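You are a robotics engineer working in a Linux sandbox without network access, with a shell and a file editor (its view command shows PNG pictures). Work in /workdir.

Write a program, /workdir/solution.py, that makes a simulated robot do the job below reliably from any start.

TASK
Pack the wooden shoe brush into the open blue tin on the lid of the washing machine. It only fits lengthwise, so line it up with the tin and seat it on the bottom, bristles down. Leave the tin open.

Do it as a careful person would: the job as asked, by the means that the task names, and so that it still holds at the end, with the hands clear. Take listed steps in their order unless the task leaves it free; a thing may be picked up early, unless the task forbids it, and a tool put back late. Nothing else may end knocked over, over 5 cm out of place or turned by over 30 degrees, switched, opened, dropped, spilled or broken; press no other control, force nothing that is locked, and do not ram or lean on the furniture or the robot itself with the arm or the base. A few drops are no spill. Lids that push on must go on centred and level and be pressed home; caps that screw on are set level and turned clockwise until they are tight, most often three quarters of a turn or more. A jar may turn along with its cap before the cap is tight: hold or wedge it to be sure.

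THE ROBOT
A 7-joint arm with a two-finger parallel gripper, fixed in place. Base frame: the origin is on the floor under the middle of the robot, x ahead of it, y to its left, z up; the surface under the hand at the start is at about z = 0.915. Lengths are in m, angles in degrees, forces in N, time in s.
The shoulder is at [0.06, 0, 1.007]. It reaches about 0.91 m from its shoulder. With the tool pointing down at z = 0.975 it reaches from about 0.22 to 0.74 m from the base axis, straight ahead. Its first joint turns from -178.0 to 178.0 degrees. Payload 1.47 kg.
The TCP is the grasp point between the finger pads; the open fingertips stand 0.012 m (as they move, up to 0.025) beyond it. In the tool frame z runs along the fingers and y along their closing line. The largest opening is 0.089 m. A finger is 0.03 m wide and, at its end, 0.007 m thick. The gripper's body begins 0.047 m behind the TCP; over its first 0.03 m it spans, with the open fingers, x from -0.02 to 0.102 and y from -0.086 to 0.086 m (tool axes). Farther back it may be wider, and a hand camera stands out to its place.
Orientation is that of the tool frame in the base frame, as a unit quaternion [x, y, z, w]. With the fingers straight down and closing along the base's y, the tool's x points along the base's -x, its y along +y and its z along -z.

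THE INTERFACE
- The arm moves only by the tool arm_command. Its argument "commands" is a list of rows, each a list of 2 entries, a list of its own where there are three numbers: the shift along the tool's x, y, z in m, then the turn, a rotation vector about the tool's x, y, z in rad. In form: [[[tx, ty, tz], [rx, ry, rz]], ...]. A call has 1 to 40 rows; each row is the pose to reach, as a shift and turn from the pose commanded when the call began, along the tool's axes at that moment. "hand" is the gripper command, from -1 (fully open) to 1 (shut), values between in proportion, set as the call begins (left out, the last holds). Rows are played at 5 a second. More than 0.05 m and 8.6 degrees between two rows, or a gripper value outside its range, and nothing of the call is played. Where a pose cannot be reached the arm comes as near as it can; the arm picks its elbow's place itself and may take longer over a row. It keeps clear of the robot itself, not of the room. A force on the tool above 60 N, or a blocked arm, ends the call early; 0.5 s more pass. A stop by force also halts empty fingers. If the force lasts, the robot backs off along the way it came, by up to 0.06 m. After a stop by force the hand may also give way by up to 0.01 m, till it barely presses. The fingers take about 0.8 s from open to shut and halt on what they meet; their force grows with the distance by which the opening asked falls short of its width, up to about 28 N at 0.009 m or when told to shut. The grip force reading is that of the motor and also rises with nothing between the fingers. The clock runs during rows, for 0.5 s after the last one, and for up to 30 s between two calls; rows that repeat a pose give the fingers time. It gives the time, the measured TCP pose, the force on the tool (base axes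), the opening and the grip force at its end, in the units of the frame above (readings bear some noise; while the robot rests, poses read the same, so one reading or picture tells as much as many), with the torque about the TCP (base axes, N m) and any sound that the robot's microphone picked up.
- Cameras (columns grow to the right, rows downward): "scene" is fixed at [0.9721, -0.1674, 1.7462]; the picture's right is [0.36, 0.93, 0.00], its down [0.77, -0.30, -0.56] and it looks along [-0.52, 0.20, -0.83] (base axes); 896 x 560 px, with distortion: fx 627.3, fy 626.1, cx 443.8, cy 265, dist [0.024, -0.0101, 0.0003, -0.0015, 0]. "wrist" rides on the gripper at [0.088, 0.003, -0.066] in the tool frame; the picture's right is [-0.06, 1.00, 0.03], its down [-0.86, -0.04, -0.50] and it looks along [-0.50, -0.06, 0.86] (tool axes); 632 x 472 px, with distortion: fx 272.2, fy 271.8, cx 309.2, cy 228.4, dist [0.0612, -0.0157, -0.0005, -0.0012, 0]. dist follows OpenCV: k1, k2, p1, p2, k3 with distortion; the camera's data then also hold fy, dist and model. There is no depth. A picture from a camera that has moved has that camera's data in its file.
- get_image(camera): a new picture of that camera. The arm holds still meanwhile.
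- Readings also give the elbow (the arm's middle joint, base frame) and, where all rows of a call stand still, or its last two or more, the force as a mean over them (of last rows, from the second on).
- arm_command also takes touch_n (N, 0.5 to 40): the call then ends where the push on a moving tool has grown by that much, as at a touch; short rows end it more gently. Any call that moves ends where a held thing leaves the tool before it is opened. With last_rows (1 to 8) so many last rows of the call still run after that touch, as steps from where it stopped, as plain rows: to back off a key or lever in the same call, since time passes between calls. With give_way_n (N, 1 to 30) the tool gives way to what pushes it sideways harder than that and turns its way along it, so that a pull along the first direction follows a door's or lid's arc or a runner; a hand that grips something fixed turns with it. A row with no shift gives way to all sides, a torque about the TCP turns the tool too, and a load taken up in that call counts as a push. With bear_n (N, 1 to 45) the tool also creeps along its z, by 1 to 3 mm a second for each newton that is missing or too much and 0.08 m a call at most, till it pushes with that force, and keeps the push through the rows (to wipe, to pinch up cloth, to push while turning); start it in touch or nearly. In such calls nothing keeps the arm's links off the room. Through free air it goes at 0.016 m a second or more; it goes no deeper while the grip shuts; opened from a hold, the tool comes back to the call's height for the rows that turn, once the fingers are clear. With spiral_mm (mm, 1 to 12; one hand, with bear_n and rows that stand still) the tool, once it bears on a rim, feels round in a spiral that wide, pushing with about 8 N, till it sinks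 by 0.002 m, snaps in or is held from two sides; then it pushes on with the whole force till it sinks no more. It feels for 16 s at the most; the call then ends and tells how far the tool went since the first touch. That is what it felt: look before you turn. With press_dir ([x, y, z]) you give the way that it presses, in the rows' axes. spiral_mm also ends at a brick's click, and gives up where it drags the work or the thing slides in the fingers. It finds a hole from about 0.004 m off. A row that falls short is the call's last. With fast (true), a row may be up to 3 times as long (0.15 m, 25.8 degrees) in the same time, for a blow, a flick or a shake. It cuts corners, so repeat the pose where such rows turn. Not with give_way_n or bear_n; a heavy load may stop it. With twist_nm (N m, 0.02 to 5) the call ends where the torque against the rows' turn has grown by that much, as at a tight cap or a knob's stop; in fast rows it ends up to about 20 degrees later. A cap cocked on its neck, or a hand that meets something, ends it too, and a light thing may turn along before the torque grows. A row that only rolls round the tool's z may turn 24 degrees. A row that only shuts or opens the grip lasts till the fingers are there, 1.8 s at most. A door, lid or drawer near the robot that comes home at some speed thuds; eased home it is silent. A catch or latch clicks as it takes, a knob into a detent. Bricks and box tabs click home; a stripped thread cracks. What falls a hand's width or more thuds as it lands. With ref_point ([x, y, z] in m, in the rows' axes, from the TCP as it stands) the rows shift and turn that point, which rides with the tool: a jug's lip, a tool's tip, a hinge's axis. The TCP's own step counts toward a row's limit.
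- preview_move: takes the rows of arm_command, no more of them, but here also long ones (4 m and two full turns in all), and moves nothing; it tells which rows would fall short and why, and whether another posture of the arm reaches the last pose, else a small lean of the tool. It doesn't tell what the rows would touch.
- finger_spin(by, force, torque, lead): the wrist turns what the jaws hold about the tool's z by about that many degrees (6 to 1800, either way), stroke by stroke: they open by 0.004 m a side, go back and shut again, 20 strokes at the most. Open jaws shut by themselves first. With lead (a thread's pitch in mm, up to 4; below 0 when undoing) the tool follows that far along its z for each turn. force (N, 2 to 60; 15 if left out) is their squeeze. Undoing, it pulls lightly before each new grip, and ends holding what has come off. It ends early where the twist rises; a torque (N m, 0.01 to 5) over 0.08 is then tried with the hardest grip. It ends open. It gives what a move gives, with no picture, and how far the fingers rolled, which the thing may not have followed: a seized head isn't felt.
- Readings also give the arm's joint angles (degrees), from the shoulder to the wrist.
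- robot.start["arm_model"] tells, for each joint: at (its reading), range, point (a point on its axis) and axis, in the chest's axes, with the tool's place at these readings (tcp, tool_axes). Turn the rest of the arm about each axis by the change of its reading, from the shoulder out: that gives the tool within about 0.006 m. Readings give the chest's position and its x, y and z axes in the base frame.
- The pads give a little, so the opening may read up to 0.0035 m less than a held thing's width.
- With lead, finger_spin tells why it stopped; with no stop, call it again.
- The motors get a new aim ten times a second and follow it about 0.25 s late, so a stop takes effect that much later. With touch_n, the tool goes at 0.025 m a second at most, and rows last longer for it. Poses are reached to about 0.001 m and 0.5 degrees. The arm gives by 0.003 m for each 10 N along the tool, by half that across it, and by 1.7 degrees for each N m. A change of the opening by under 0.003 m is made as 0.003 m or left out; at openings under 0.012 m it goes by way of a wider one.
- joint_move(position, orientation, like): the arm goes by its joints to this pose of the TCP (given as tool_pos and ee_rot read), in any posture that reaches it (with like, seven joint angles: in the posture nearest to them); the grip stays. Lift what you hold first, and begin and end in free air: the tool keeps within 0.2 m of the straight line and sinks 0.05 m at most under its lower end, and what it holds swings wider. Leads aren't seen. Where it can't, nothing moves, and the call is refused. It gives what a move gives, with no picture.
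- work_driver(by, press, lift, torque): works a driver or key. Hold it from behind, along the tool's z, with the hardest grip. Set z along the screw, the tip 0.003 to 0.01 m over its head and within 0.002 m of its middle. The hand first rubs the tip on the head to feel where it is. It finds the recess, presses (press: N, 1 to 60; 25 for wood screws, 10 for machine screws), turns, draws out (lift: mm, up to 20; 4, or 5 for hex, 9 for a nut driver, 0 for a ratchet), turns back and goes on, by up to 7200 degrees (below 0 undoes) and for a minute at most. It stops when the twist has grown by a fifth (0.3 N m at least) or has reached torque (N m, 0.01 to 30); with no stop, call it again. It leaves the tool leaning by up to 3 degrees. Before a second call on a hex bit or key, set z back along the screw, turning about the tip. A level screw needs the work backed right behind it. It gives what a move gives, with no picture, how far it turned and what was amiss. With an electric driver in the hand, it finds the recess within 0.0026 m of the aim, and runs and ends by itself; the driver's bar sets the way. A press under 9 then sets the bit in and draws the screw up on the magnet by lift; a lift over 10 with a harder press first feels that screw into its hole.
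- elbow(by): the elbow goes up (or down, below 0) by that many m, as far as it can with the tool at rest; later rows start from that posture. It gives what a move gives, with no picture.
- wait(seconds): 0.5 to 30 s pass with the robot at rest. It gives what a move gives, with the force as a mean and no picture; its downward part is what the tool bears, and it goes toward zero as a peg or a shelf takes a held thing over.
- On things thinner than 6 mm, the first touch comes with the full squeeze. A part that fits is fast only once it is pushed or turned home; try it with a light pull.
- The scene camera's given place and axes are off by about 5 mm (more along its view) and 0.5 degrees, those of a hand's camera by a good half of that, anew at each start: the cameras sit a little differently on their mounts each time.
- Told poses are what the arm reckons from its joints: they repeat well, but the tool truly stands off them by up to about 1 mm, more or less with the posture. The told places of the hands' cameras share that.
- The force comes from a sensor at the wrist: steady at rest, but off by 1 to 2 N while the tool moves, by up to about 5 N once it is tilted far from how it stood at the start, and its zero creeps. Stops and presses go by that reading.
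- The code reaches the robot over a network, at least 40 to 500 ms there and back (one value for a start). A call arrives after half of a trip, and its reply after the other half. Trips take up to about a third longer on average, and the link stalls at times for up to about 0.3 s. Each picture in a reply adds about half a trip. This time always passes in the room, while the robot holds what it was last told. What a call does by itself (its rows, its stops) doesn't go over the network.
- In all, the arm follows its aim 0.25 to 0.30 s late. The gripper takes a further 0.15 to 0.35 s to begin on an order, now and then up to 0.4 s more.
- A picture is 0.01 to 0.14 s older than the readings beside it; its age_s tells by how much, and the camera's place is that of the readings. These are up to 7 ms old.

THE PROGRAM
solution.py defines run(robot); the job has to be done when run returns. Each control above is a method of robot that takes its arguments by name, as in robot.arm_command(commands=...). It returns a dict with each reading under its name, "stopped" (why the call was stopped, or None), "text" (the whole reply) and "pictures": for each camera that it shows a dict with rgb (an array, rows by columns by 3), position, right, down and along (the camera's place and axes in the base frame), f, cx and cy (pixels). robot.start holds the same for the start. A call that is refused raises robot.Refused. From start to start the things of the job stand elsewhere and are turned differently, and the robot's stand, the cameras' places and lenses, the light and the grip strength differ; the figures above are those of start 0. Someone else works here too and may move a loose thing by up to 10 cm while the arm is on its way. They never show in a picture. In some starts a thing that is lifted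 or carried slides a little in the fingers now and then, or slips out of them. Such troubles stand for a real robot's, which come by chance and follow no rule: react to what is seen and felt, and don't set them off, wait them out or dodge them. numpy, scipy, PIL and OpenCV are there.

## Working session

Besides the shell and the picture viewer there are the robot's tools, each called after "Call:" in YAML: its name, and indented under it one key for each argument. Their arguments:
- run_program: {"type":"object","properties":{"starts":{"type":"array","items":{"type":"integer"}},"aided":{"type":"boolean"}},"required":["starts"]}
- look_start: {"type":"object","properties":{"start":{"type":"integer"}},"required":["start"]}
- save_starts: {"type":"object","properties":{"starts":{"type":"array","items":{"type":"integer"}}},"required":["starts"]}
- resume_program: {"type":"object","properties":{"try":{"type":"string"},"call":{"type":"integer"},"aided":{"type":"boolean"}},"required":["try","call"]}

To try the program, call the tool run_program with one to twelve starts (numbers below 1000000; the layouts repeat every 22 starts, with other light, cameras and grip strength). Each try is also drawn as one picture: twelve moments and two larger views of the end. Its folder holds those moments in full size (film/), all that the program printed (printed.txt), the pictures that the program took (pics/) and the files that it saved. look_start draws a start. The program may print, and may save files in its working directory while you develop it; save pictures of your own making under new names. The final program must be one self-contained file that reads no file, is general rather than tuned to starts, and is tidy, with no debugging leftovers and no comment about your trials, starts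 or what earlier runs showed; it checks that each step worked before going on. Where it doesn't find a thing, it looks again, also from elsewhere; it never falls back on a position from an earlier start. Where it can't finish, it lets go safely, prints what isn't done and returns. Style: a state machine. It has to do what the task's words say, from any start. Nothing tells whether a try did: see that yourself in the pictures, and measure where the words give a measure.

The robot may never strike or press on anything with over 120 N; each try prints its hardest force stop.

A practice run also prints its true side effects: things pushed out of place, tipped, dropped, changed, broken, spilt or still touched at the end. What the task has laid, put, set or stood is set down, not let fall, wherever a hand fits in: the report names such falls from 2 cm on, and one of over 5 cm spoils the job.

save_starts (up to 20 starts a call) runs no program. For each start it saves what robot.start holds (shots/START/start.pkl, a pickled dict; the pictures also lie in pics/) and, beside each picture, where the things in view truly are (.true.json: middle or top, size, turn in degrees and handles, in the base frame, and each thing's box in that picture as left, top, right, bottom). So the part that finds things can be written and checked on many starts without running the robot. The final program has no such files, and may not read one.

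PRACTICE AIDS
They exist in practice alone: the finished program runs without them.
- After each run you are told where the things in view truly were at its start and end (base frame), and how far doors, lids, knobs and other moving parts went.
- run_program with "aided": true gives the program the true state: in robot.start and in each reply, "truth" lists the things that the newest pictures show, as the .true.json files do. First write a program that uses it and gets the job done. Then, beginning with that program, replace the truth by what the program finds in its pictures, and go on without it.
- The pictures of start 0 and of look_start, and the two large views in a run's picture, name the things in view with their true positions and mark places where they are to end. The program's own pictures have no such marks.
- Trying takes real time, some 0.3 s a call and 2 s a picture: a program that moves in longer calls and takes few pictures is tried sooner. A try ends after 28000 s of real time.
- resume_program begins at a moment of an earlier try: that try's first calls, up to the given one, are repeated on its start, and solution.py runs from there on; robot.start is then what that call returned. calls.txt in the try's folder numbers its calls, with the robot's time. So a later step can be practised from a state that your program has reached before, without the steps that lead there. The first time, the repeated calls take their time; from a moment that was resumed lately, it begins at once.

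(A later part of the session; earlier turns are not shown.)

View /workdir/m.png

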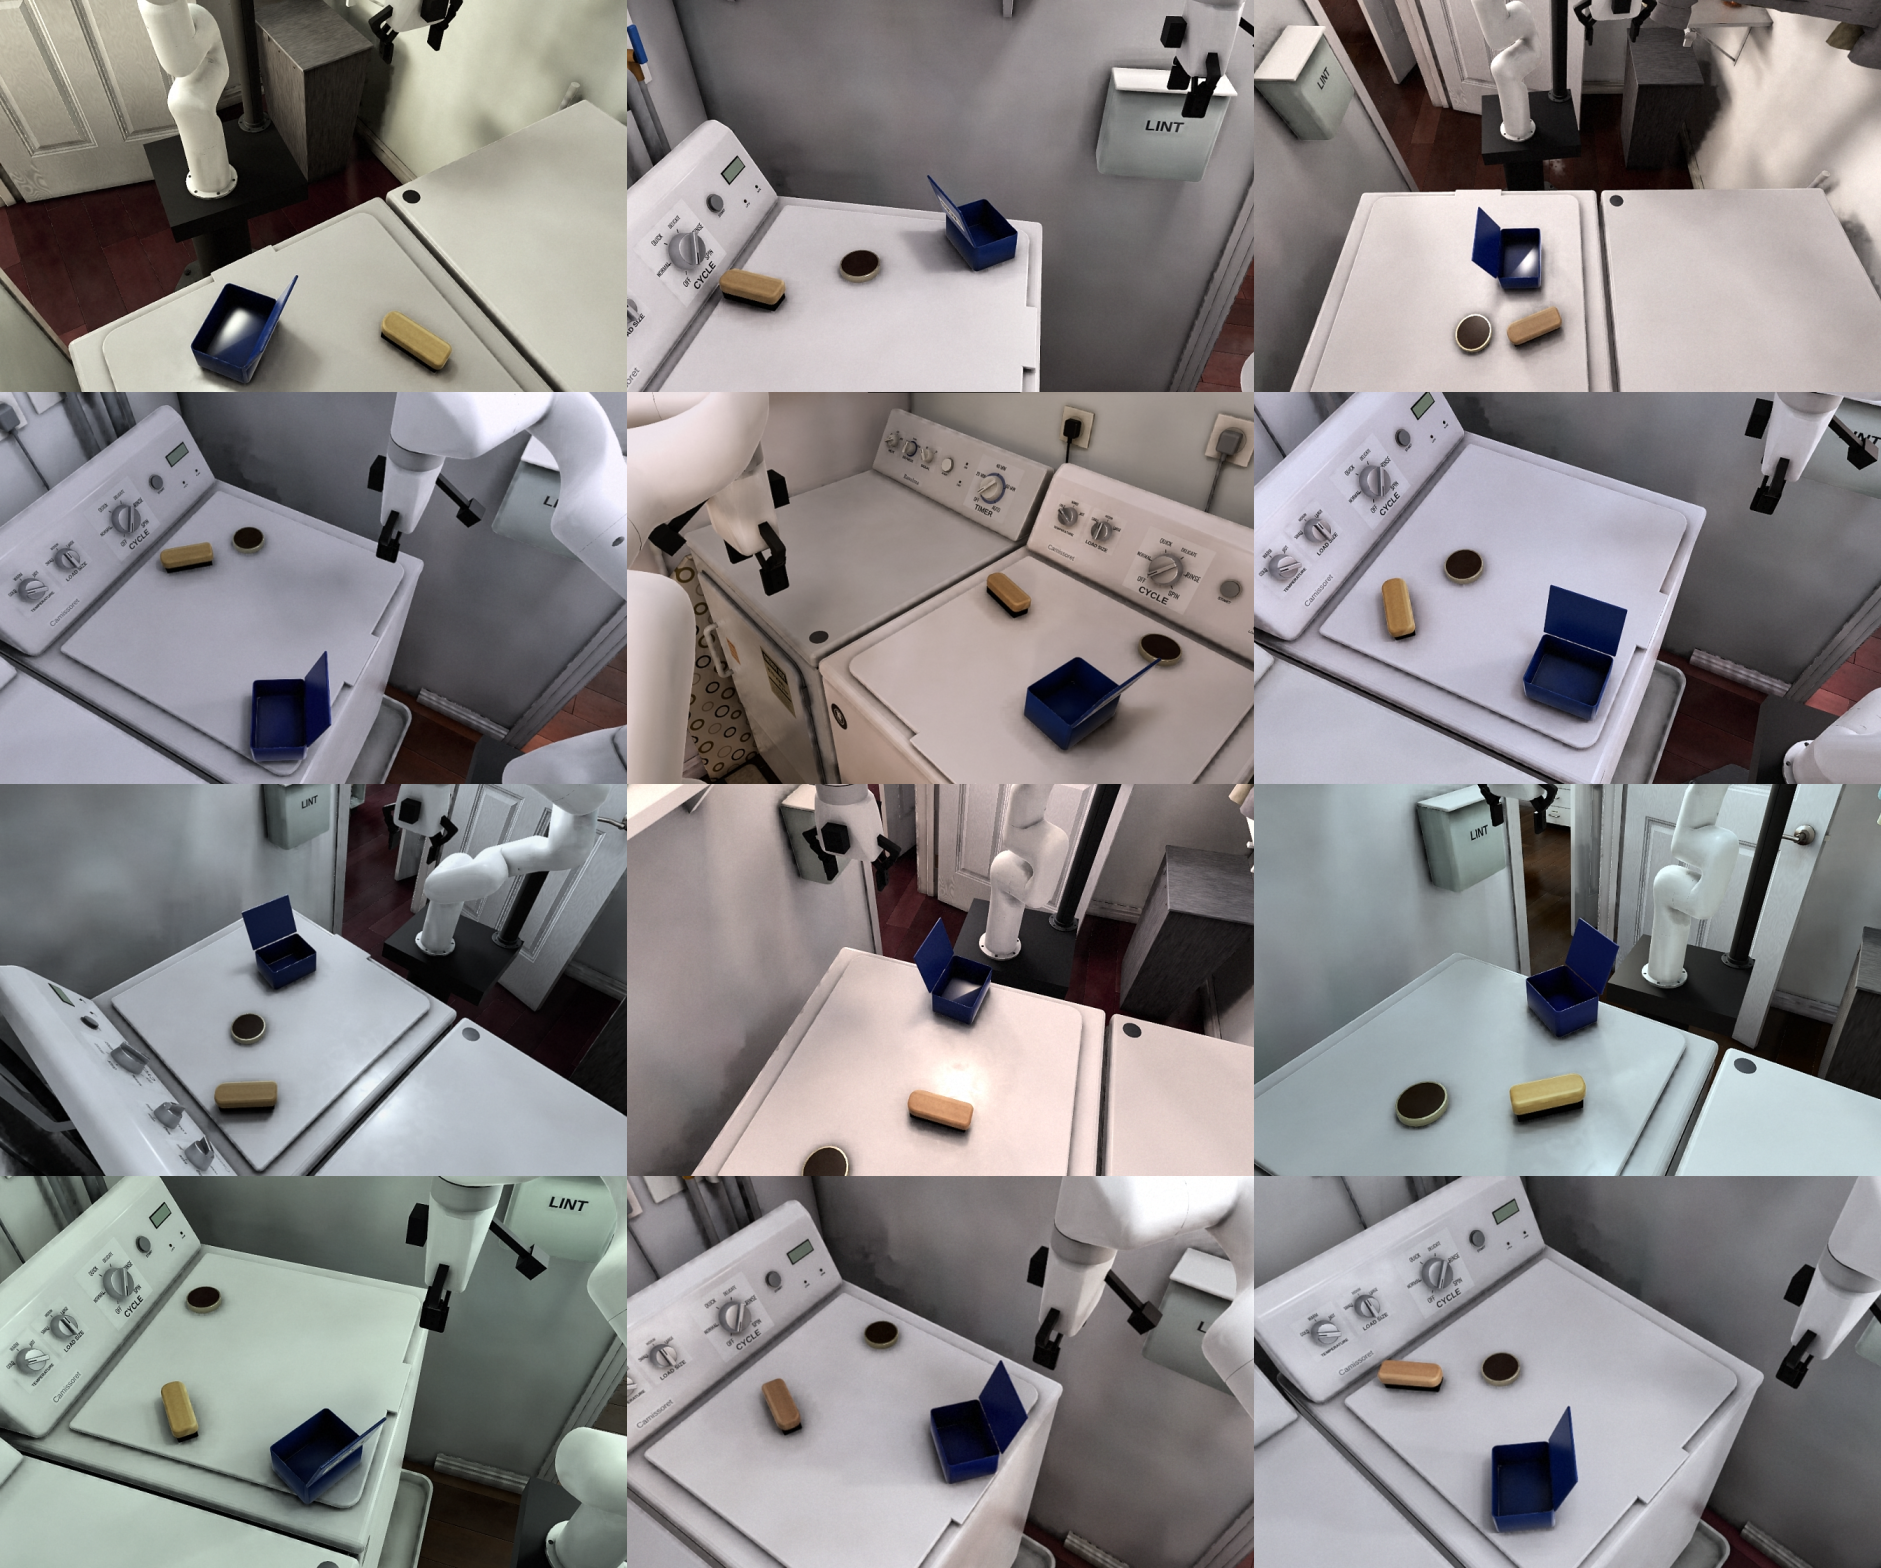

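```bash
cd /workdir; python3 -c "
import cv2,numpy as np
def crop(i,x,y,s=160,c='scene',g=1):
    im=cv2.imread(f'shots/{i}/pics/000_{c}.png'); im=cv2.copyMakeBorder(im,s,s,s,s,0)
    im=(255*(im/255.)**g).astype(np.uint8)
    return cv2.resize(im[y+s//2:y+s+s//2,x+s//2:x+s+s//2],(600,600),interpolation=cv2.INTER_CUBIC)
ims=[crop(20,420,445),crop(1,245,450),crop(13,180,415),crop(17,460,380,220,g=.7),crop(12,340,470,200,g=.7),crop(22,500,350,200,g=.7),crop(19,330,90,200,g=.6),crop(10,630,200,220,g=.6),crop(22,670,170,240,g=.6)]
cv2.imwrite('m.png',np.vstack([np.hstack(ims[r*3:r*3+3]) for r in range(3)]))
ims=[cv2.resize(cv2.imread(f'shots/{i}/pics/000_wrist.png'),None,fx=.75,fy=.75,interpolation=cv2.INTER_AREA) for i in range(1,17)]
cv2.imwrite('m2.png',np.vstack([np.hstack(ims[r*4:r*4+4]) for r in range(4)]))
"
```

```text
(no output)
```

View /workdir/m.png

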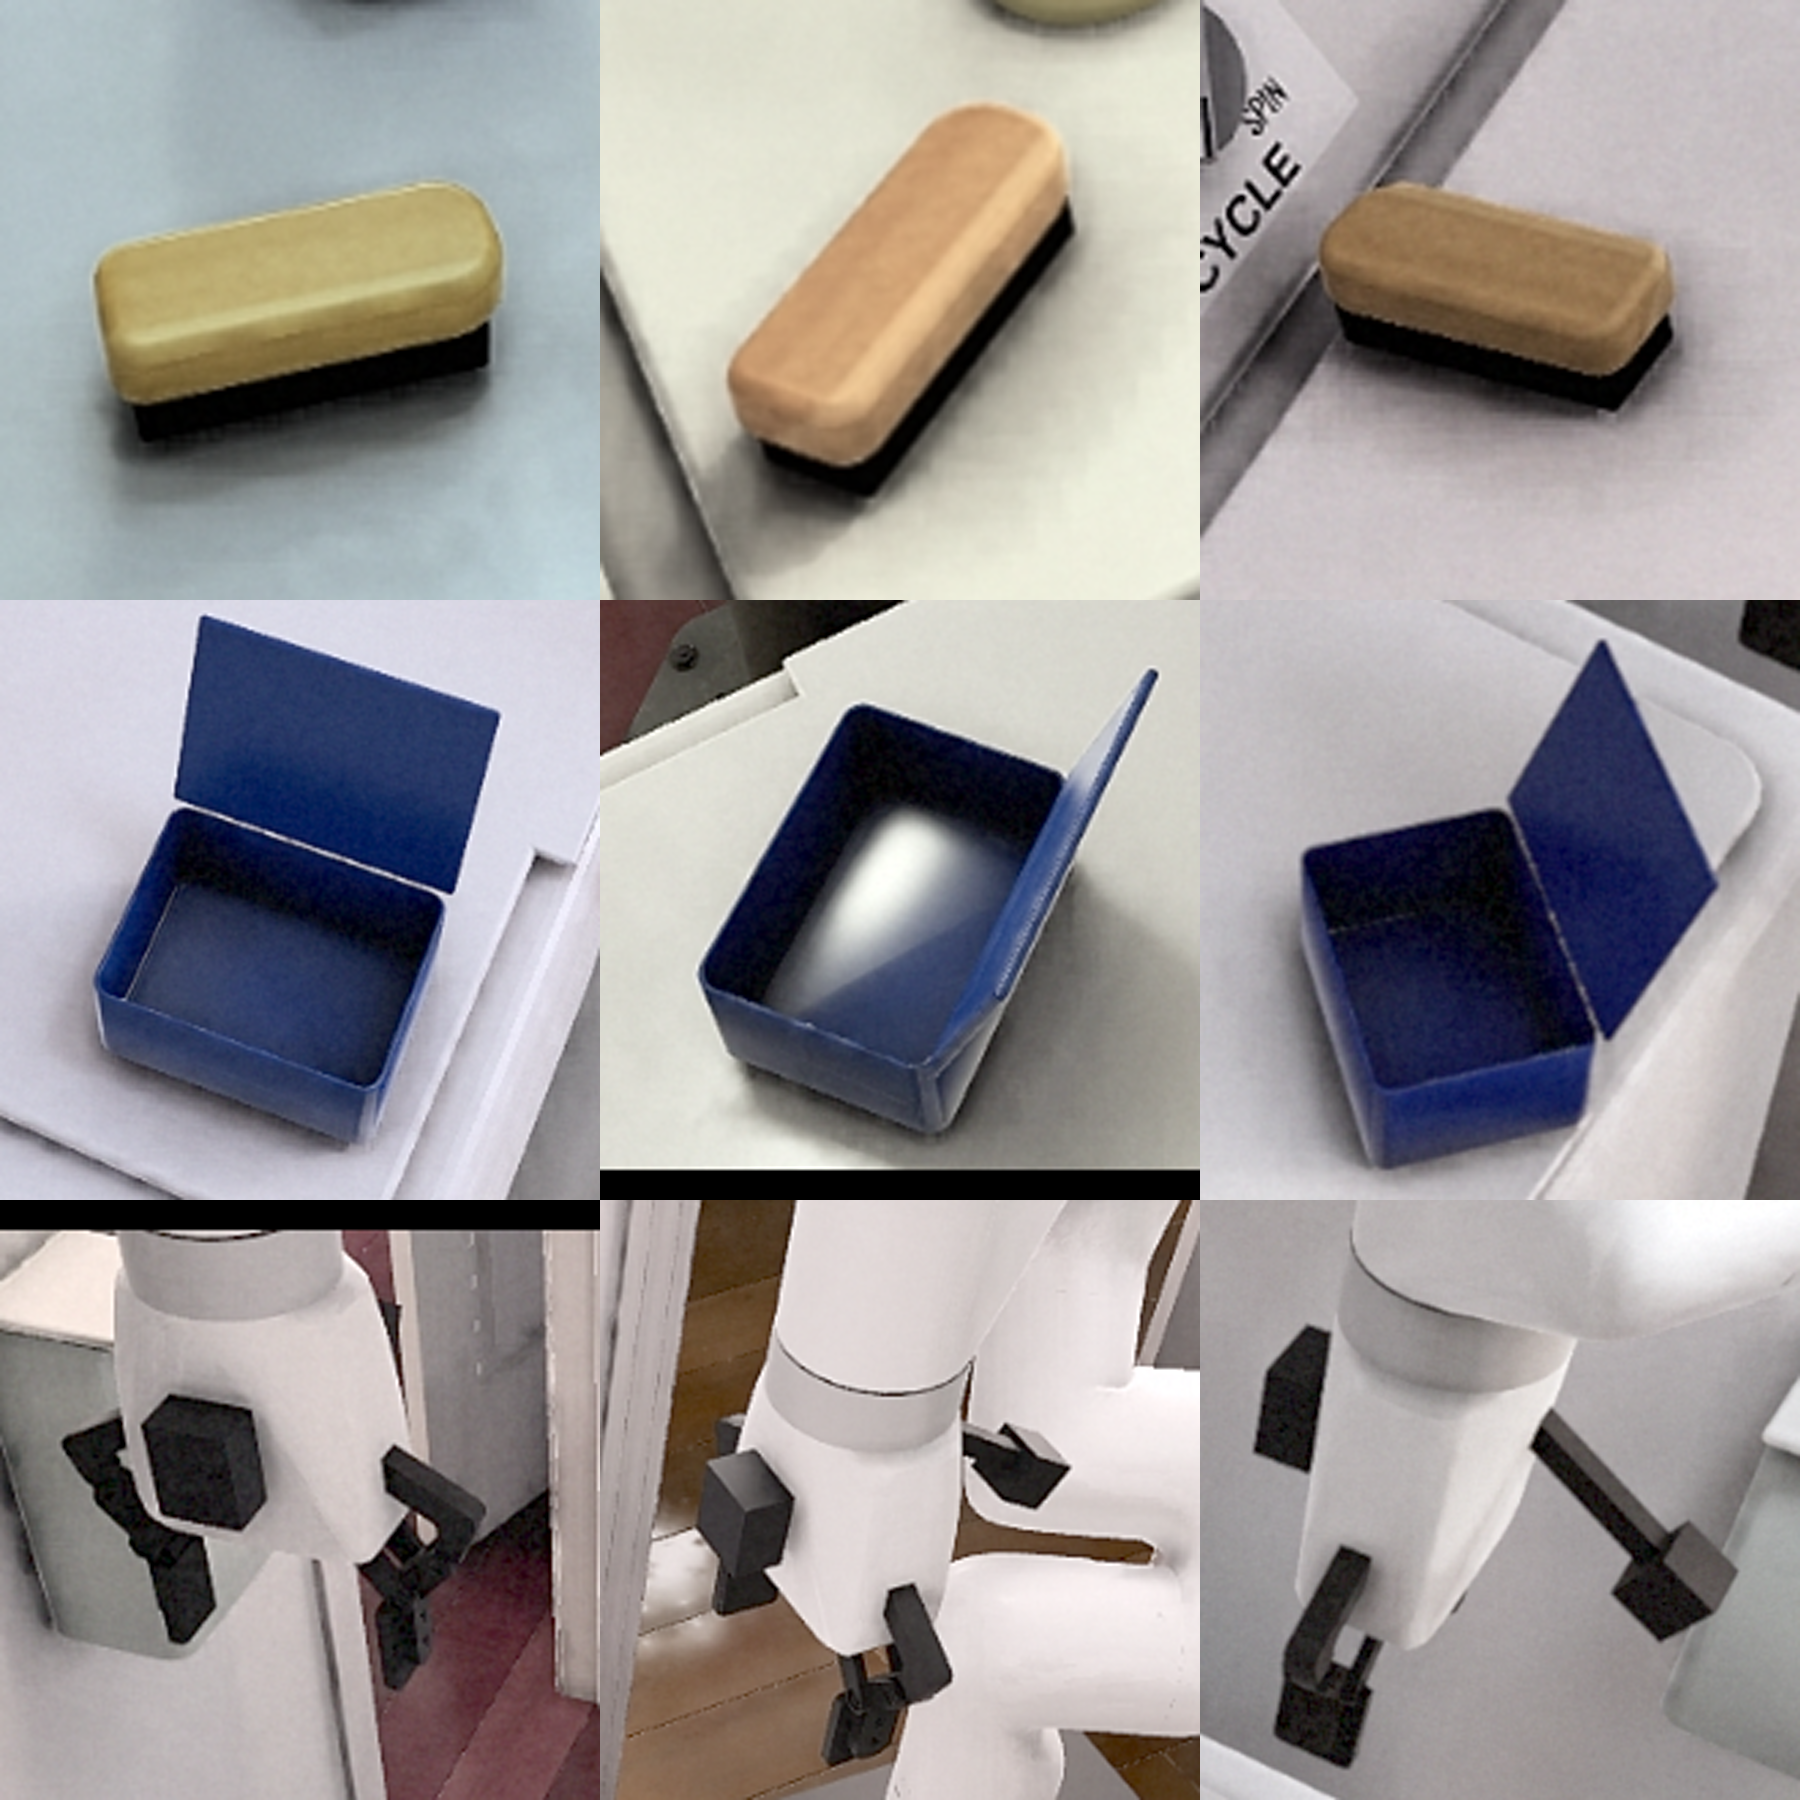

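View /workdir/m2.png

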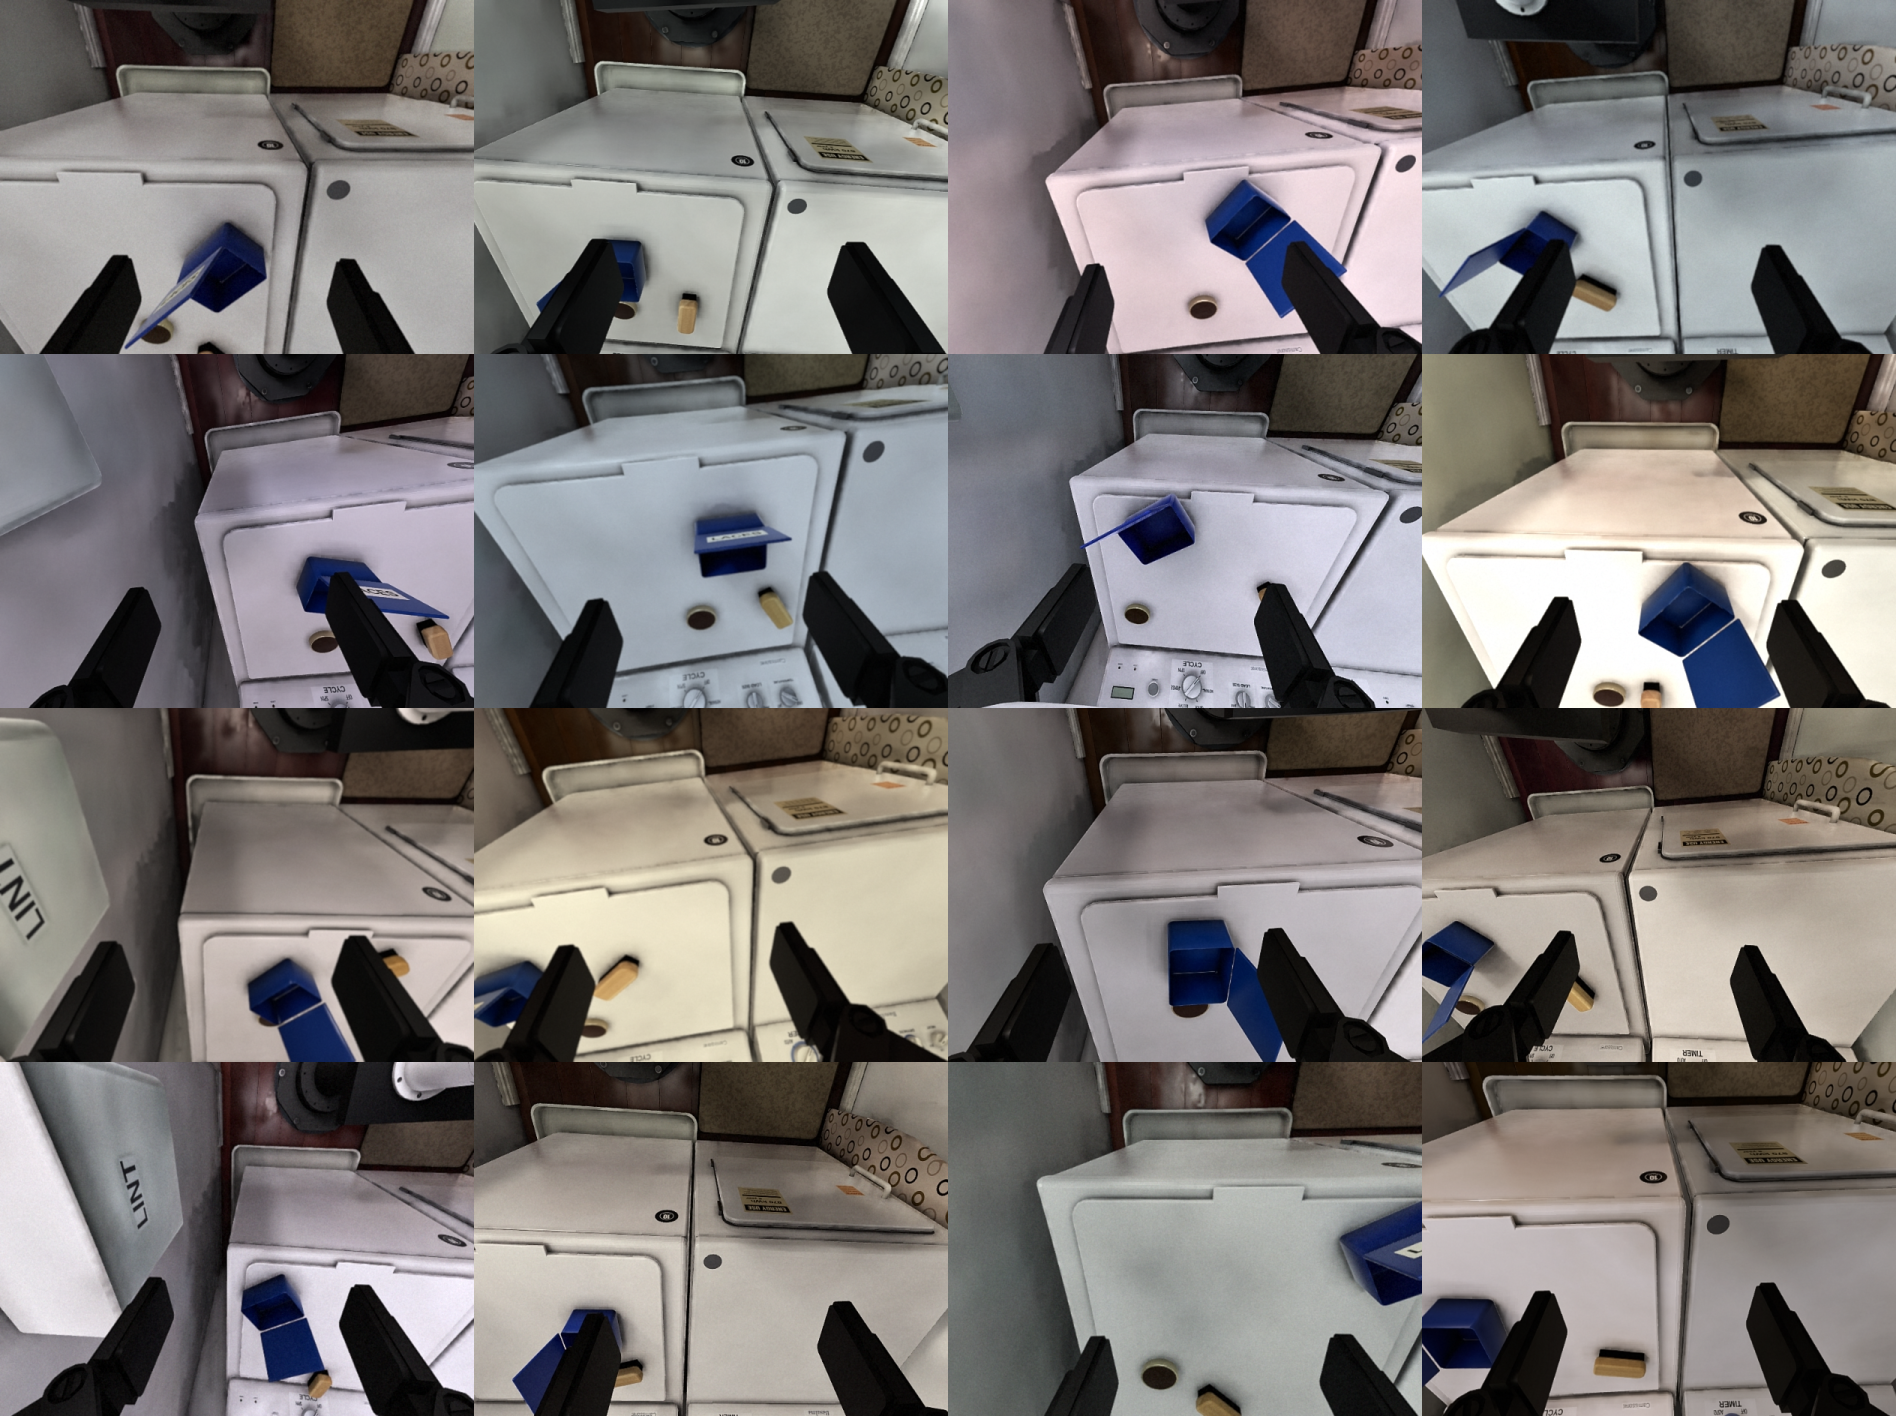

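```bash
cd /workdir; cat > solution.py <<'E'
import numpy as np, pickle
from scipy.spatial.transform import Rotation as Rot
LOG=[]
def down(yaw,tilt=0):
    c,s=np.cos(yaw),np.sin(yaw)
    x=np.array([c,s,0]); z=np.array([0,0,-1.])
    return np.column_stack([x,np.cross(z,x),z])@Rot.from_euler('y',tilt,degrees=True).as_matrix()
class A:
    def __init__(s,robot): s.r=robot; s.last=robot.start
    def pose(s): return np.array(s.last['tool_pos']),Rot.from_quat(s.last['ee_rot']).as_matrix()
    def show(s,tag):
        l=s.last; print(tag,l['time'],l['tool_pos'],l['force'],l['moment'],l['grip_width'],l['gripper_force'],l['joint angles'],l['stopped'],list(l.get('pictures',{})))
    def move(s,p,R,step=.04,tag='',**k):
        p0,R0=s.pose(); d=R0.T@(p-p0); w=Rot.from_matrix(R0.T@R).as_rotvec()
        n=int(max(np.linalg.norm(d)/step,np.degrees(np.linalg.norm(w))/8))+1
        s.last=s.r.arm_command(commands=[[list(d*i/n),list(w*i/n)] for i in range(1,n+1)],**k); s.show(tag)
        print('   err',np.round((s.pose()[0]-p)*1000,1),np.round(np.degrees(Rot.from_matrix(s.pose()[1]@R.T).as_rotvec()),2))
    def hand(s,h,n=5):
        s.last=s.r.arm_command(commands=[[[0,0,0],[0,0,0]]]*n,hand=h); s.show(f'hand {h}')
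    def pic(s,tag,c='wrist'):
        o=s.r.get_image(camera=c); LOG.append((tag,o,{k:v for k,v in s.last.items() if k!='pictures'})); return o
def run(robot):
    a=A(robot); T=robot.start['truth']; print(T)
    try:
        b=[t for t in T if t['name']=='shoe brush'][0]; t=[t for t in T if t['name']=='laces tin'][0]
        z0=b['foot_top_z'][0]; tp=np.array([*t.get('top',t.get('centre'))[:2],z0]); bp=np.array([*b['centre'][:2],z0])
        ty=np.radians(t['yaw']); by=np.radians(b['yaw'])
        if np.cos(ty)>0: ty+=np.pi
        if np.cos(by)>0: by+=np.pi
        U=np.array([0,0,1.])
        a.move(tp+.2*U,down(ty),tag='overtin'); print(a.last['text']); o=a.pic('tin0'); print(o['text'],o.keys())
        R=down(ty); a.move(tp+.19*U-R[:,0]*.088,R); a.pic('tin1')
        R=down(ty,30); a.move(tp+.19*U-R[:,0]*.05,R); a.pic('tin2')
        R=down(np.pi+1.2); a.move(tp+.2*U,R); a.pic('tin3')
        R=down(np.pi-1.2); a.move(tp+.2*U,R); a.pic('tin4')
        pv=robot.preview_move(commands=[[[0,0,.02],[0,0,0]],[[0,-.5,.02],[0,0,0]]]); print(pv)
        R=down(by); a.move(bp+.2*U,R,tag='overbrush'); a.pic('b0')
        a.move(bp+.1*U,R); o=a.pic('b1'); print(o['truth'])
        b=[t for t in o['truth'] if t['name']=='shoe brush'][0];bp=np.array([*b['centre'][:2],z0]); by=np.radians(b['yaw'])
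        if np.cos(by)>0: by+=np.pi
        R=down(by); a.move(bp+.1*U,R)
        for h in (-.5,-.25,0,.25,-.6): a.hand(h,1)
        a.move(bp+(.024+.0237)*U,R,touch_n=6,tag='down'); a.pic('b2')
        a.hand(1,1); a.pic('b3')
        a.move(bp+.22*U,R,tag='lift'); a.pic('held'); a.pic('held','scene')
        R=down(ty); a.move(tp+.22*U,R,tag='carry'); o=a.pic('hover0'); print(o['truth'])
        a.move(tp+.125*U,R,tag='hover',touch_n=4); o=a.pic('hover1'); print(o['truth']); a.pic('hover1','scene')
        a.move(tp+.046*U,R,tag='seat',step=.004,touch_n=4); print(a.last['text']); o=a.pic('seat'); print(o['truth']); a.pic('seat','scene')
        a.hand(1-2*.049/.089,1); o=a.pic('open'); print(o['truth'])
        a.move(tp+.2*U,R,tag='up',step=.01); o=a.pic('end'); a.pic('end','scene')
    finally:
        pickle.dump(LOG,open('log.pkl','wb'))
E
```

```text
(no output)
```

Call:
run_program:
  starts: [10,7,9]
  aided: true

```text
start 10: the program ran to its end; ended at 56 s after 41 calls; force stops 0; side effects: none; picture: runs/003_start10/film.png
truly, at the start (base frame, m): shoe brush middle [0.619, -0.037, 0.946], turned 133.0 degrees; laces tin top [0.617, -0.235, 0.928], turned 106.0 degrees
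truly, at the end (base frame, m): shoe brush middle [0.621, -0.234, 0.95], turned 106.0 degrees; laces tin top [0.621, -0.235, 0.928], turned 106.0 degrees; laces tin lid middle [0.561, -0.251, 1.033], turned to 110.0 degrees (shut 0.0, open 110.0); laces tin middle [0.621, -0.235, 0.956], turned 106.0 degrees; washer lid middle [0.694, -0.055, 0.92], turned to -0.0 degrees (shut 0.0, open 100.0); open polish tin middle [0.825, -0.148, 0.933], turned 3.0 degrees; washer start button middle [1.02, -0.171, 1.016], slid to -0.0 (shut 0.0, open 0.004); washer cycle dial middle [1.0, -0.057, 1.005], turned to 0.0 degrees (shut 0.0, open 275.0)
truly, parts that move: laces tin lid turns from 0 (shut) to 110 (open) degrees: 110 at the start, 110 to 110 on the way, 110 at the end; washer lid turns from 0 (shut) to 100 (open) degrees: -0 at the start, -0 to -0 on the way, -0 at the end; washer start button slides from 0 (shut) to 4 (open) mm: -0 at the start, -0 to -0 on the way, -0 at the end; washer cycle dial turns from 0 (shut) to 275 (open) degrees: 0 at the start, 0 to 0 on the way, 0 at the end; washer load size knob turns from 0 (shut) to 120 (open) degrees: 60 at the start, 60 to 60 on the way, 60 at the end
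1.072]], 'moves': 'turns', 'axis': [0.28, -0.96, 0.0], 'pivot': [0.568, -0.25, 0.987], 'now': 110.0, 'shut_open': [0.0, 110.0]}, {'name': 'washer lid', 'centre': [0.694, -0.055, 0.92], 'handles': [[0.425, -0.071, 0.923]], 'moves': 'turns', 'axis': [-0.06, 1.0, 0.0], 'pivot': [0.954, -0.04, 0.924], 'now': -0.0, 'shut_open': [0.0, 100.0]}, {'name': 'open polish tin', 'centre': [0.825, -0.148, 0.933], 'size': [0.072, 0.072, 0.014], 'yaw': 3.0, 'tilt': 0, 'foot_top_z': [0.926, 0.94]}, {'name': 'washer start button', 'centre': [1.02, -0.171, 1.016], 'handles': [[1.016, -0.172, 1.018]], 'moves': 'slides', 'axis': [0.91, 0.05, -0.4], 'now': -0.0, 'shut_open': [0.0, 0.004]}, {'name': 'washer cycle dial', 'centre': [1.0, -0.057, 1.005], 'handles': [[0.994, -0.058, 1.008]], 'moves': 'turns', 'axis': [0.91, 0.05, -0.4], 'pivot': [1.011, -0.057, 1.001], 'now': 0.0, 'shut_open': [0.0, 275.0]}]
hand -0.101123595505618 50.6 [0.6163, -0.2353, 0.9848] [-0.1, -0.8, 2.7] [-0.01, 0.26, 0.02] 0.046 0.0 [-65.5, 75.7, 108.6, 72.7, -81.5, 112.3, -95.0] None []
[{'name': 'shoe brush', 'centre': [0.617, -0.235, 0.955], 'size': [0.11, 0.042, 0.04], 'yaw': 106.0, 'tilt': 7, 'foot_top_z': [0.933, 0.977]}, {'name': 'laces tin', 'centre': [0.615, -0.236, 0.961], 'size': [0.12, 0.09, 0.06], 'yaw': 106.0, 'tilt': 7, 'foot_top_z': [0.926, 0.996]}, {'name': 'laces tin lid', 'centre': [0.547, -0.256, 1.03], 'handles': [[0.527, -0.261, 1.071]], 'moves': 'turns', 'axis': [0.27, -0.96, 0.0], 'pivot': [0.568, -0.249, 0.987], 'now': 110.0, 'shut_open': [0.0, 110.0]}, {'name': 'washer lid', 'centre': [0.694, -0.055, 0.92], 'handles': [[0.425, -0.071, 0.923]], 'moves': 'turns', 'axis': [-0.06, 1.0, 0.0], 'pivot': [0.954, -0.04, 0.924], 'now': -0.0, 'shut_open': [0.0, 100.0]}, {'name': 'open polish tin', 'centre':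 [0.825, -0.148, 0.933], 'size': [0.072, 0.072, 0.014], 'yaw': 3.0, 'tilt': 0, 'foot_top_z': [0.926, 0.94]}, {'name': 'washer start button', 'centre': [1.02, -0.171, 1.016], 'handles': [[1.016, -0.172, 1.018]], 'moves': 'slides', 'axis': [0.91, 0.05, -0.4], 'now': -0.0, 'shut_open': [0.0, 0.004]}, {'name': 'washer cycle dial', 'centre': [1.0, -0.057, 1.005], 'handles': [[0.994, -0.058, 1.008]], 'moves': 'turns', 'axis': [0.91, 0.05, -0.4], 'pivot': [1.011, -0.057, 1.001], 'now': 0.0, 'shut_open': [0.0, 275.0]}]
up 54.9 [0.6162, -0.2358, 1.1247] [0.9, -0.2, 0.3] [0.02, 0.14, 0.01] 0.0493 0.0 [-45.5, 58.3, 104.4, 34.8, -80.7, 123.3, -109.6] None []
   err [-0.8 -0.8 -1.3] [ 0.53 -0.25 -0.15]

start 7: the program ran to its end; ended at 56 s after 41 calls; force stops 0; side effects: none; picture: runs/003_start7/film.png
truly, at the start (base frame, m): shoe brush middle [0.681, 0.145, 0.951], turned -131.0 degrees; laces tin top [0.506, -0.144, 0.933], turned 124.0 degrees; laces tin lid middle [0.455, -0.179, 1.038], turned to 110.0 degrees (shut 0.0, open 110.0); laces tin middle [0.506, -0.144, 0.961], turned 124.0 degrees; lint bin lid middle [0.239, -0.44, 1.197], turned to -0.0 degrees (shut 0.0, open 88.0)
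truly, at the end (base frame, m): shoe brush middle [0.611, 0.138, 0.951], turned -128.0 degrees; laces tin top [0.5, -0.15, 0.933], turned 123.0 degrees; laces tin lid middle [0.448, -0.184, 1.038], turned to 109.9 degrees (shut 0.0, open 110.0); laces tin middle [0.5, -0.15, 0.961], turned 123.0 degrees; washer lid middle [0.702, -0.016, 0.926], turned to -0.0 degrees (shut 0.0, open 100.0); open polish tin middle [0.802, -0.2, 0.938], turned 2.0 degrees
truly, parts that move: laces tin lid turns from 0 (shut) to 110 (open) degrees: 110 at the start, 109.9 to 110 on the way, 109.9 at the end; lint bin lid turns from 0 (shut) to 88 (open) degrees: -0 at the start, -0 to -0 on the way, -0 at the end; washer lid turns from 0 (shut) to 100 (open) degrees: -0 at the start, -0 to -0 on the way, -0 at the end; washer load size knob turns from 0 (shut) to 120 (open) degrees: 60 at the start, 60 to 60 on the way, 60 at the end; washer cycle dial turns from 0 (shut) to 275 (open) degrees: 0 at the start, 0 to 0 on the way, 0 at the end; washer temperature knob turns from 0 (shut) to 120 (open) degrees: 0 at the start, 0 to 0 on the way, 0 at the end; washer start button slides from 0 (shut) to 4 (open) mm: -0 at the start, -0 to -0 on the way, -0 at the end; dryer timer dial turns from 0 (shut) to 280 (open) degrees: -0 at the start, -0 to -0 on the way, -0 at the end
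1.0
joint angles: [-144.1, -99.1, 49.6, 108.3, 86.4, 131.5, 165.7]
elbow: [0.3219, 0.1411, 0.9941]
joints allow a turn about the tool's z of: [10.0, -340.0]
chest position: [0.0, 0.0001, 1.007]
chest axes: [[1.0, 0.0, 0.0], [0.0, 1.0, 0.0], [0.0, 0.0, 1.0]]
[{'name': 'shoe brush', 'centre': [0.611, 0.138, 0.951], 'size': [0.11, 0.042, 0.04], 'yaw': -128.0, 'tilt': 0, 'foot_top_z': [0.931, 0.971]}, {'name': 'laces tin', 'top': [0.505, -0.144, 0.933], 'size': [0.108, 0.078], 'yaw': 124.0}, {'name': 'laces tin', 'centre': [0.505, -0.144, 0.961], 'size': [0.12, 0.09, 0.06], 'yaw': 124.0, 'tilt': 0, 'foot_top_z': [0.931, 0.991]}, {'name': 'laces tin lid', 'centre': [0.454, -0.179, 1.038], 'handles': [[0.441, -0.188, 1.081]], 'moves': 'turns', 'axis': [0.57, -0.82, 0.0], 'pivot': [0.468, -0.17, 0.993], 'now': 110.0, 'shut_open': [0.0, 110.0]}, {'name': 'washer lid', 'centre': [0.702, -0.016, 0.926], 'handles': [[0.433, -0.027, 0.928]], 'moves': 'turns', 'axis': [-0.04, 1.0, 0.0], 'pivot': [0.963, -0.005, 0.929], 'now': -0.0, 'shut_open': [0.0, 100.0]}, {'name': 'open polish tin', 'centre': [0.802, -0.2, 0.938], 'size': [0.072, 0.072, 0.014], 'yaw': 2.0, 'tilt': 0, 'foot_top_z': [0.931, 0.945]}]
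hand -0.101123595505618 52.0 [0.5053, -0.1435, 0.9797] [-0.6, 0.0, 6.2] [-0.21, 0.29, -0.01] 0.0352 0.0 [-144.3, -99.0, 49.1, 107.7, 85.9, 131.6, 165.7] None []
[{'name': 'shoe brush', 'centre': [0.611, 0.138, 0.951], 'size': [0.11, 0.042, 0.04], 'yaw': -128.0, 'tilt': 0, 'foot_top_z': [0.931, 0.971]}, {'name': 'laces tin', 'top': [0.499, -0.149, 0.935], 'size': [0.108, 0.078], 'yaw': 124.0}, {'name': 'laces tin', 'centre': [0.498, -0.149, 0.963], 'size': [0.12, 0.09, 0.06], 'yaw': 124.0, 'tilt': 2, 'foot_top_z': [0.931, 0.994]}, {'name': 'laces tin lid', 'centre': [0.444, -0.185, 1.037], 'handles': [[0.43, -0.195, 1.08]], 'moves': 'turns', 'axis': [0.55, -0.83, 0.0], 'pivot': [0.46, -0.175, 0.993], 'now': 110.0, 'shut_open': [0.0, 110.0]}, {'name': 'washer lid', 'centre': [0.702, -0.016, 0.926], 'handles': [[0.433, -0.027, 0.928]], 'moves': 'turns', 'axis': [-0.04, 1.0, 0.0], 'pivot': [0.963, -0.005, 0.929], 'now': -0.0, 'shut_open': [0.0, 100.0]}, {'name': 'open polish tin', 'centre': [0.802, -0.2, 0.938], 'size': [0.072, 0.072, 0.014], 'yaw': 2.0, 'tilt': 0, 'foot_top_z': [0.931, 0.945]}]
up 56.0 [0.5057, -0.1455, 1.1281] [0.0, 0.1, 0.2] [-0.03, -0.01, -0.01] 0.0484 0.1 [-153.2, -77.4, 41.9, 83.4, 78.6, 138.7, 168.7] None []
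   err [-0.3 -1.5 -2.9] [ 0.36 -0.06 -0.05]

start 9: the program ran to its end; ended at 53 s after 41 calls; force stops 0; side effects: none; picture: runs/003_start9/film.png
truly, at the start (base frame, m): shoe brush middle [0.515, -0.053, 0.951], turned 117.0 degrees; laces tin top [0.572, -0.228, 0.933], turned -44.0 degrees; lint bin lid middle [0.212, -0.521, 1.197], turned to -0.0 degrees (shut 0.0, open 88.0)
truly, at the end (base frame, m): shoe brush middle [0.515, -0.053, 0.951], turned 117.0 degrees; laces tin top [0.576, -0.224, 0.933], turned -44.0 degrees; laces tin lid middle [0.619, -0.179, 1.038], turned to 110.0 degrees (shut 0.0, open 110.0); laces tin middle [0.576, -0.224, 0.961], turned -44.0 degrees; open polish tin middle [0.703, -0.235, 0.938], turned -2.0 degrees; washer lid middle [0.708, -0.136, 0.925], turned to -0.0 degrees (shut 0.0, open 100.0)
truly, parts that move: lint bin lid turns from 0 (shut) to 88 (open) degrees: -0 at the start, -0 to -0 on the way, -0 at the end; laces tin lid turns from 0 (shut) to 110 (open) degrees: 110 at the start, 110 to 110 on the way, 110 at the end; washer lid turns from 0 (shut) to 100 (open) degrees: -0 at the start, -0 to -0 on the way, -0 at the end; washer cycle dial turns from 0 (shut) to 275 (open) degrees: 0 at the start, 0 to 0 on the way, 0 at the end
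ce: 23.5
joint angles: [-159.8, -92.1, 53.7, 87.2, 94.6, 126.1, 159.3]
elbow: [0.35, 0.0621, 1.0271]
joints allow a turn about the tool's z of: [10.0, -340.0]
chest position: [-0.0, 0.0, 1.007]
chest axes: [[1.0, 0.0, 0.0], [0.0, 1.0, 0.0], [0.0, 0.0, 1.0]]
[{'name': 'shoe brush', 'centre': [0.515, -0.053, 0.951], 'size': [0.11, 0.042, 0.04], 'yaw': 117.0, 'tilt': 0, 'foot_top_z': [0.931, 0.971]}, {'name': 'laces tin', 'top': [0.572, -0.228, 0.933], 'size': [0.108, 0.078], 'yaw': -44.0}, {'name': 'laces tin', 'centre': [0.572, -0.228, 0.961], 'size': [0.12, 0.09, 0.06], 'yaw': -44.0, 'tilt': 0, 'foot_top_z': [0.931, 0.991]}, {'name': 'laces tin lid', 'centre': [0.615, -0.183, 1.038], 'handles': [[0.626, -0.172, 1.081]], 'moves': 'turns', 'axis': [-0.72, 0.69, 0.0], 'pivot': [0.603, -0.196, 0.993], 'now': 110.0, 'shut_open': [0.0, 110.0]}, {'name': 'open polish tin', 'centre': [0.703, -0.235, 0.938], 'size': [0.072, 0.072, 0.014], 'yaw': -2.0, 'tilt': 0, 'foot_top_z': [0.931, 0.945]}, {'name': 'washer lid', 'centre': [0.708, -0.136, 0.925], 'handles': [[0.439, -0.125, 0.928]], 'moves': 'turns', 'axis': [0.04, 1.0, 0.0], 'pivot': [0.969, -0.146, 0.929], 'now': -0.0, 'shut_open': [0.0, 100.0]}]
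hand -0.101123595505618 48.7 [0.5723, -0.2273, 0.9803] [1.0, 1.4, 5.0] [0.21, -0.23, 0.01] 0.0363 0.1 [-159.8, -91.6, 53.7, 87.3, 94.8, 126.3, 159.3] None []
[{'name': 'shoe brush', 'centre': [0.515, -0.053, 0.951], 'size': [0.11, 0.042, 0.04], 'yaw': 117.0, 'tilt': 0, 'foot_top_z': [0.931, 0.971]}, {'name': 'laces tin', 'top': [0.577, -0.222, 0.935], 'size': [0.108, 0.078], 'yaw': -44.0}, {'name': 'laces tin', 'centre': [0.578, -0.221, 0.963], 'size': [0.12, 0.09, 0.06], 'yaw': -44.0, 'tilt': 3, 'foot_top_z': [0.931, 0.995]}, {'name': 'laces tin lid', 'centre': [0.623, -0.174, 1.037], 'handles': [[0.636, -0.161, 1.079]], 'moves': 'turns', 'axis': [-0.72, 0.69, 0.0], 'pivot': [0.61, -0.188, 0.993], 'now': 110.0, 'shut_open': [0.0, 110.0]}, {'name': 'open polish tin', 'centre': [0.703, -0.235, 0.938], 'size': [0.072, 0.072, 0.014], 'yaw': -2.0, 'tilt': 0, 'foot_top_z': [0.931, 0.945]}, {'name': 'washer lid', 'centre': [0.708, -0.136, 0.925], 'handles': [[0.439, -0.125, 0.928]], 'moves': 'turns', 'axis': [0.04, 1.0, 0.0], 'pivot': [0.969, -0.146, 0.929], 'now': -0.0, 'shut_open': [0.0, 100.0]}]
up 52.9 [0.5732, -0.2268, 1.128] [0.0, 0.4, -0.3] [-0.06, 0.0, 0.0] 0.0488 0.1 [-171.5, -69.4, 50.6, 56.8, 91.1, 133.5, 168.3] None []
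   err [ 1.2  1.2 -3. ] [-0.68  0.77 -0.05]
```

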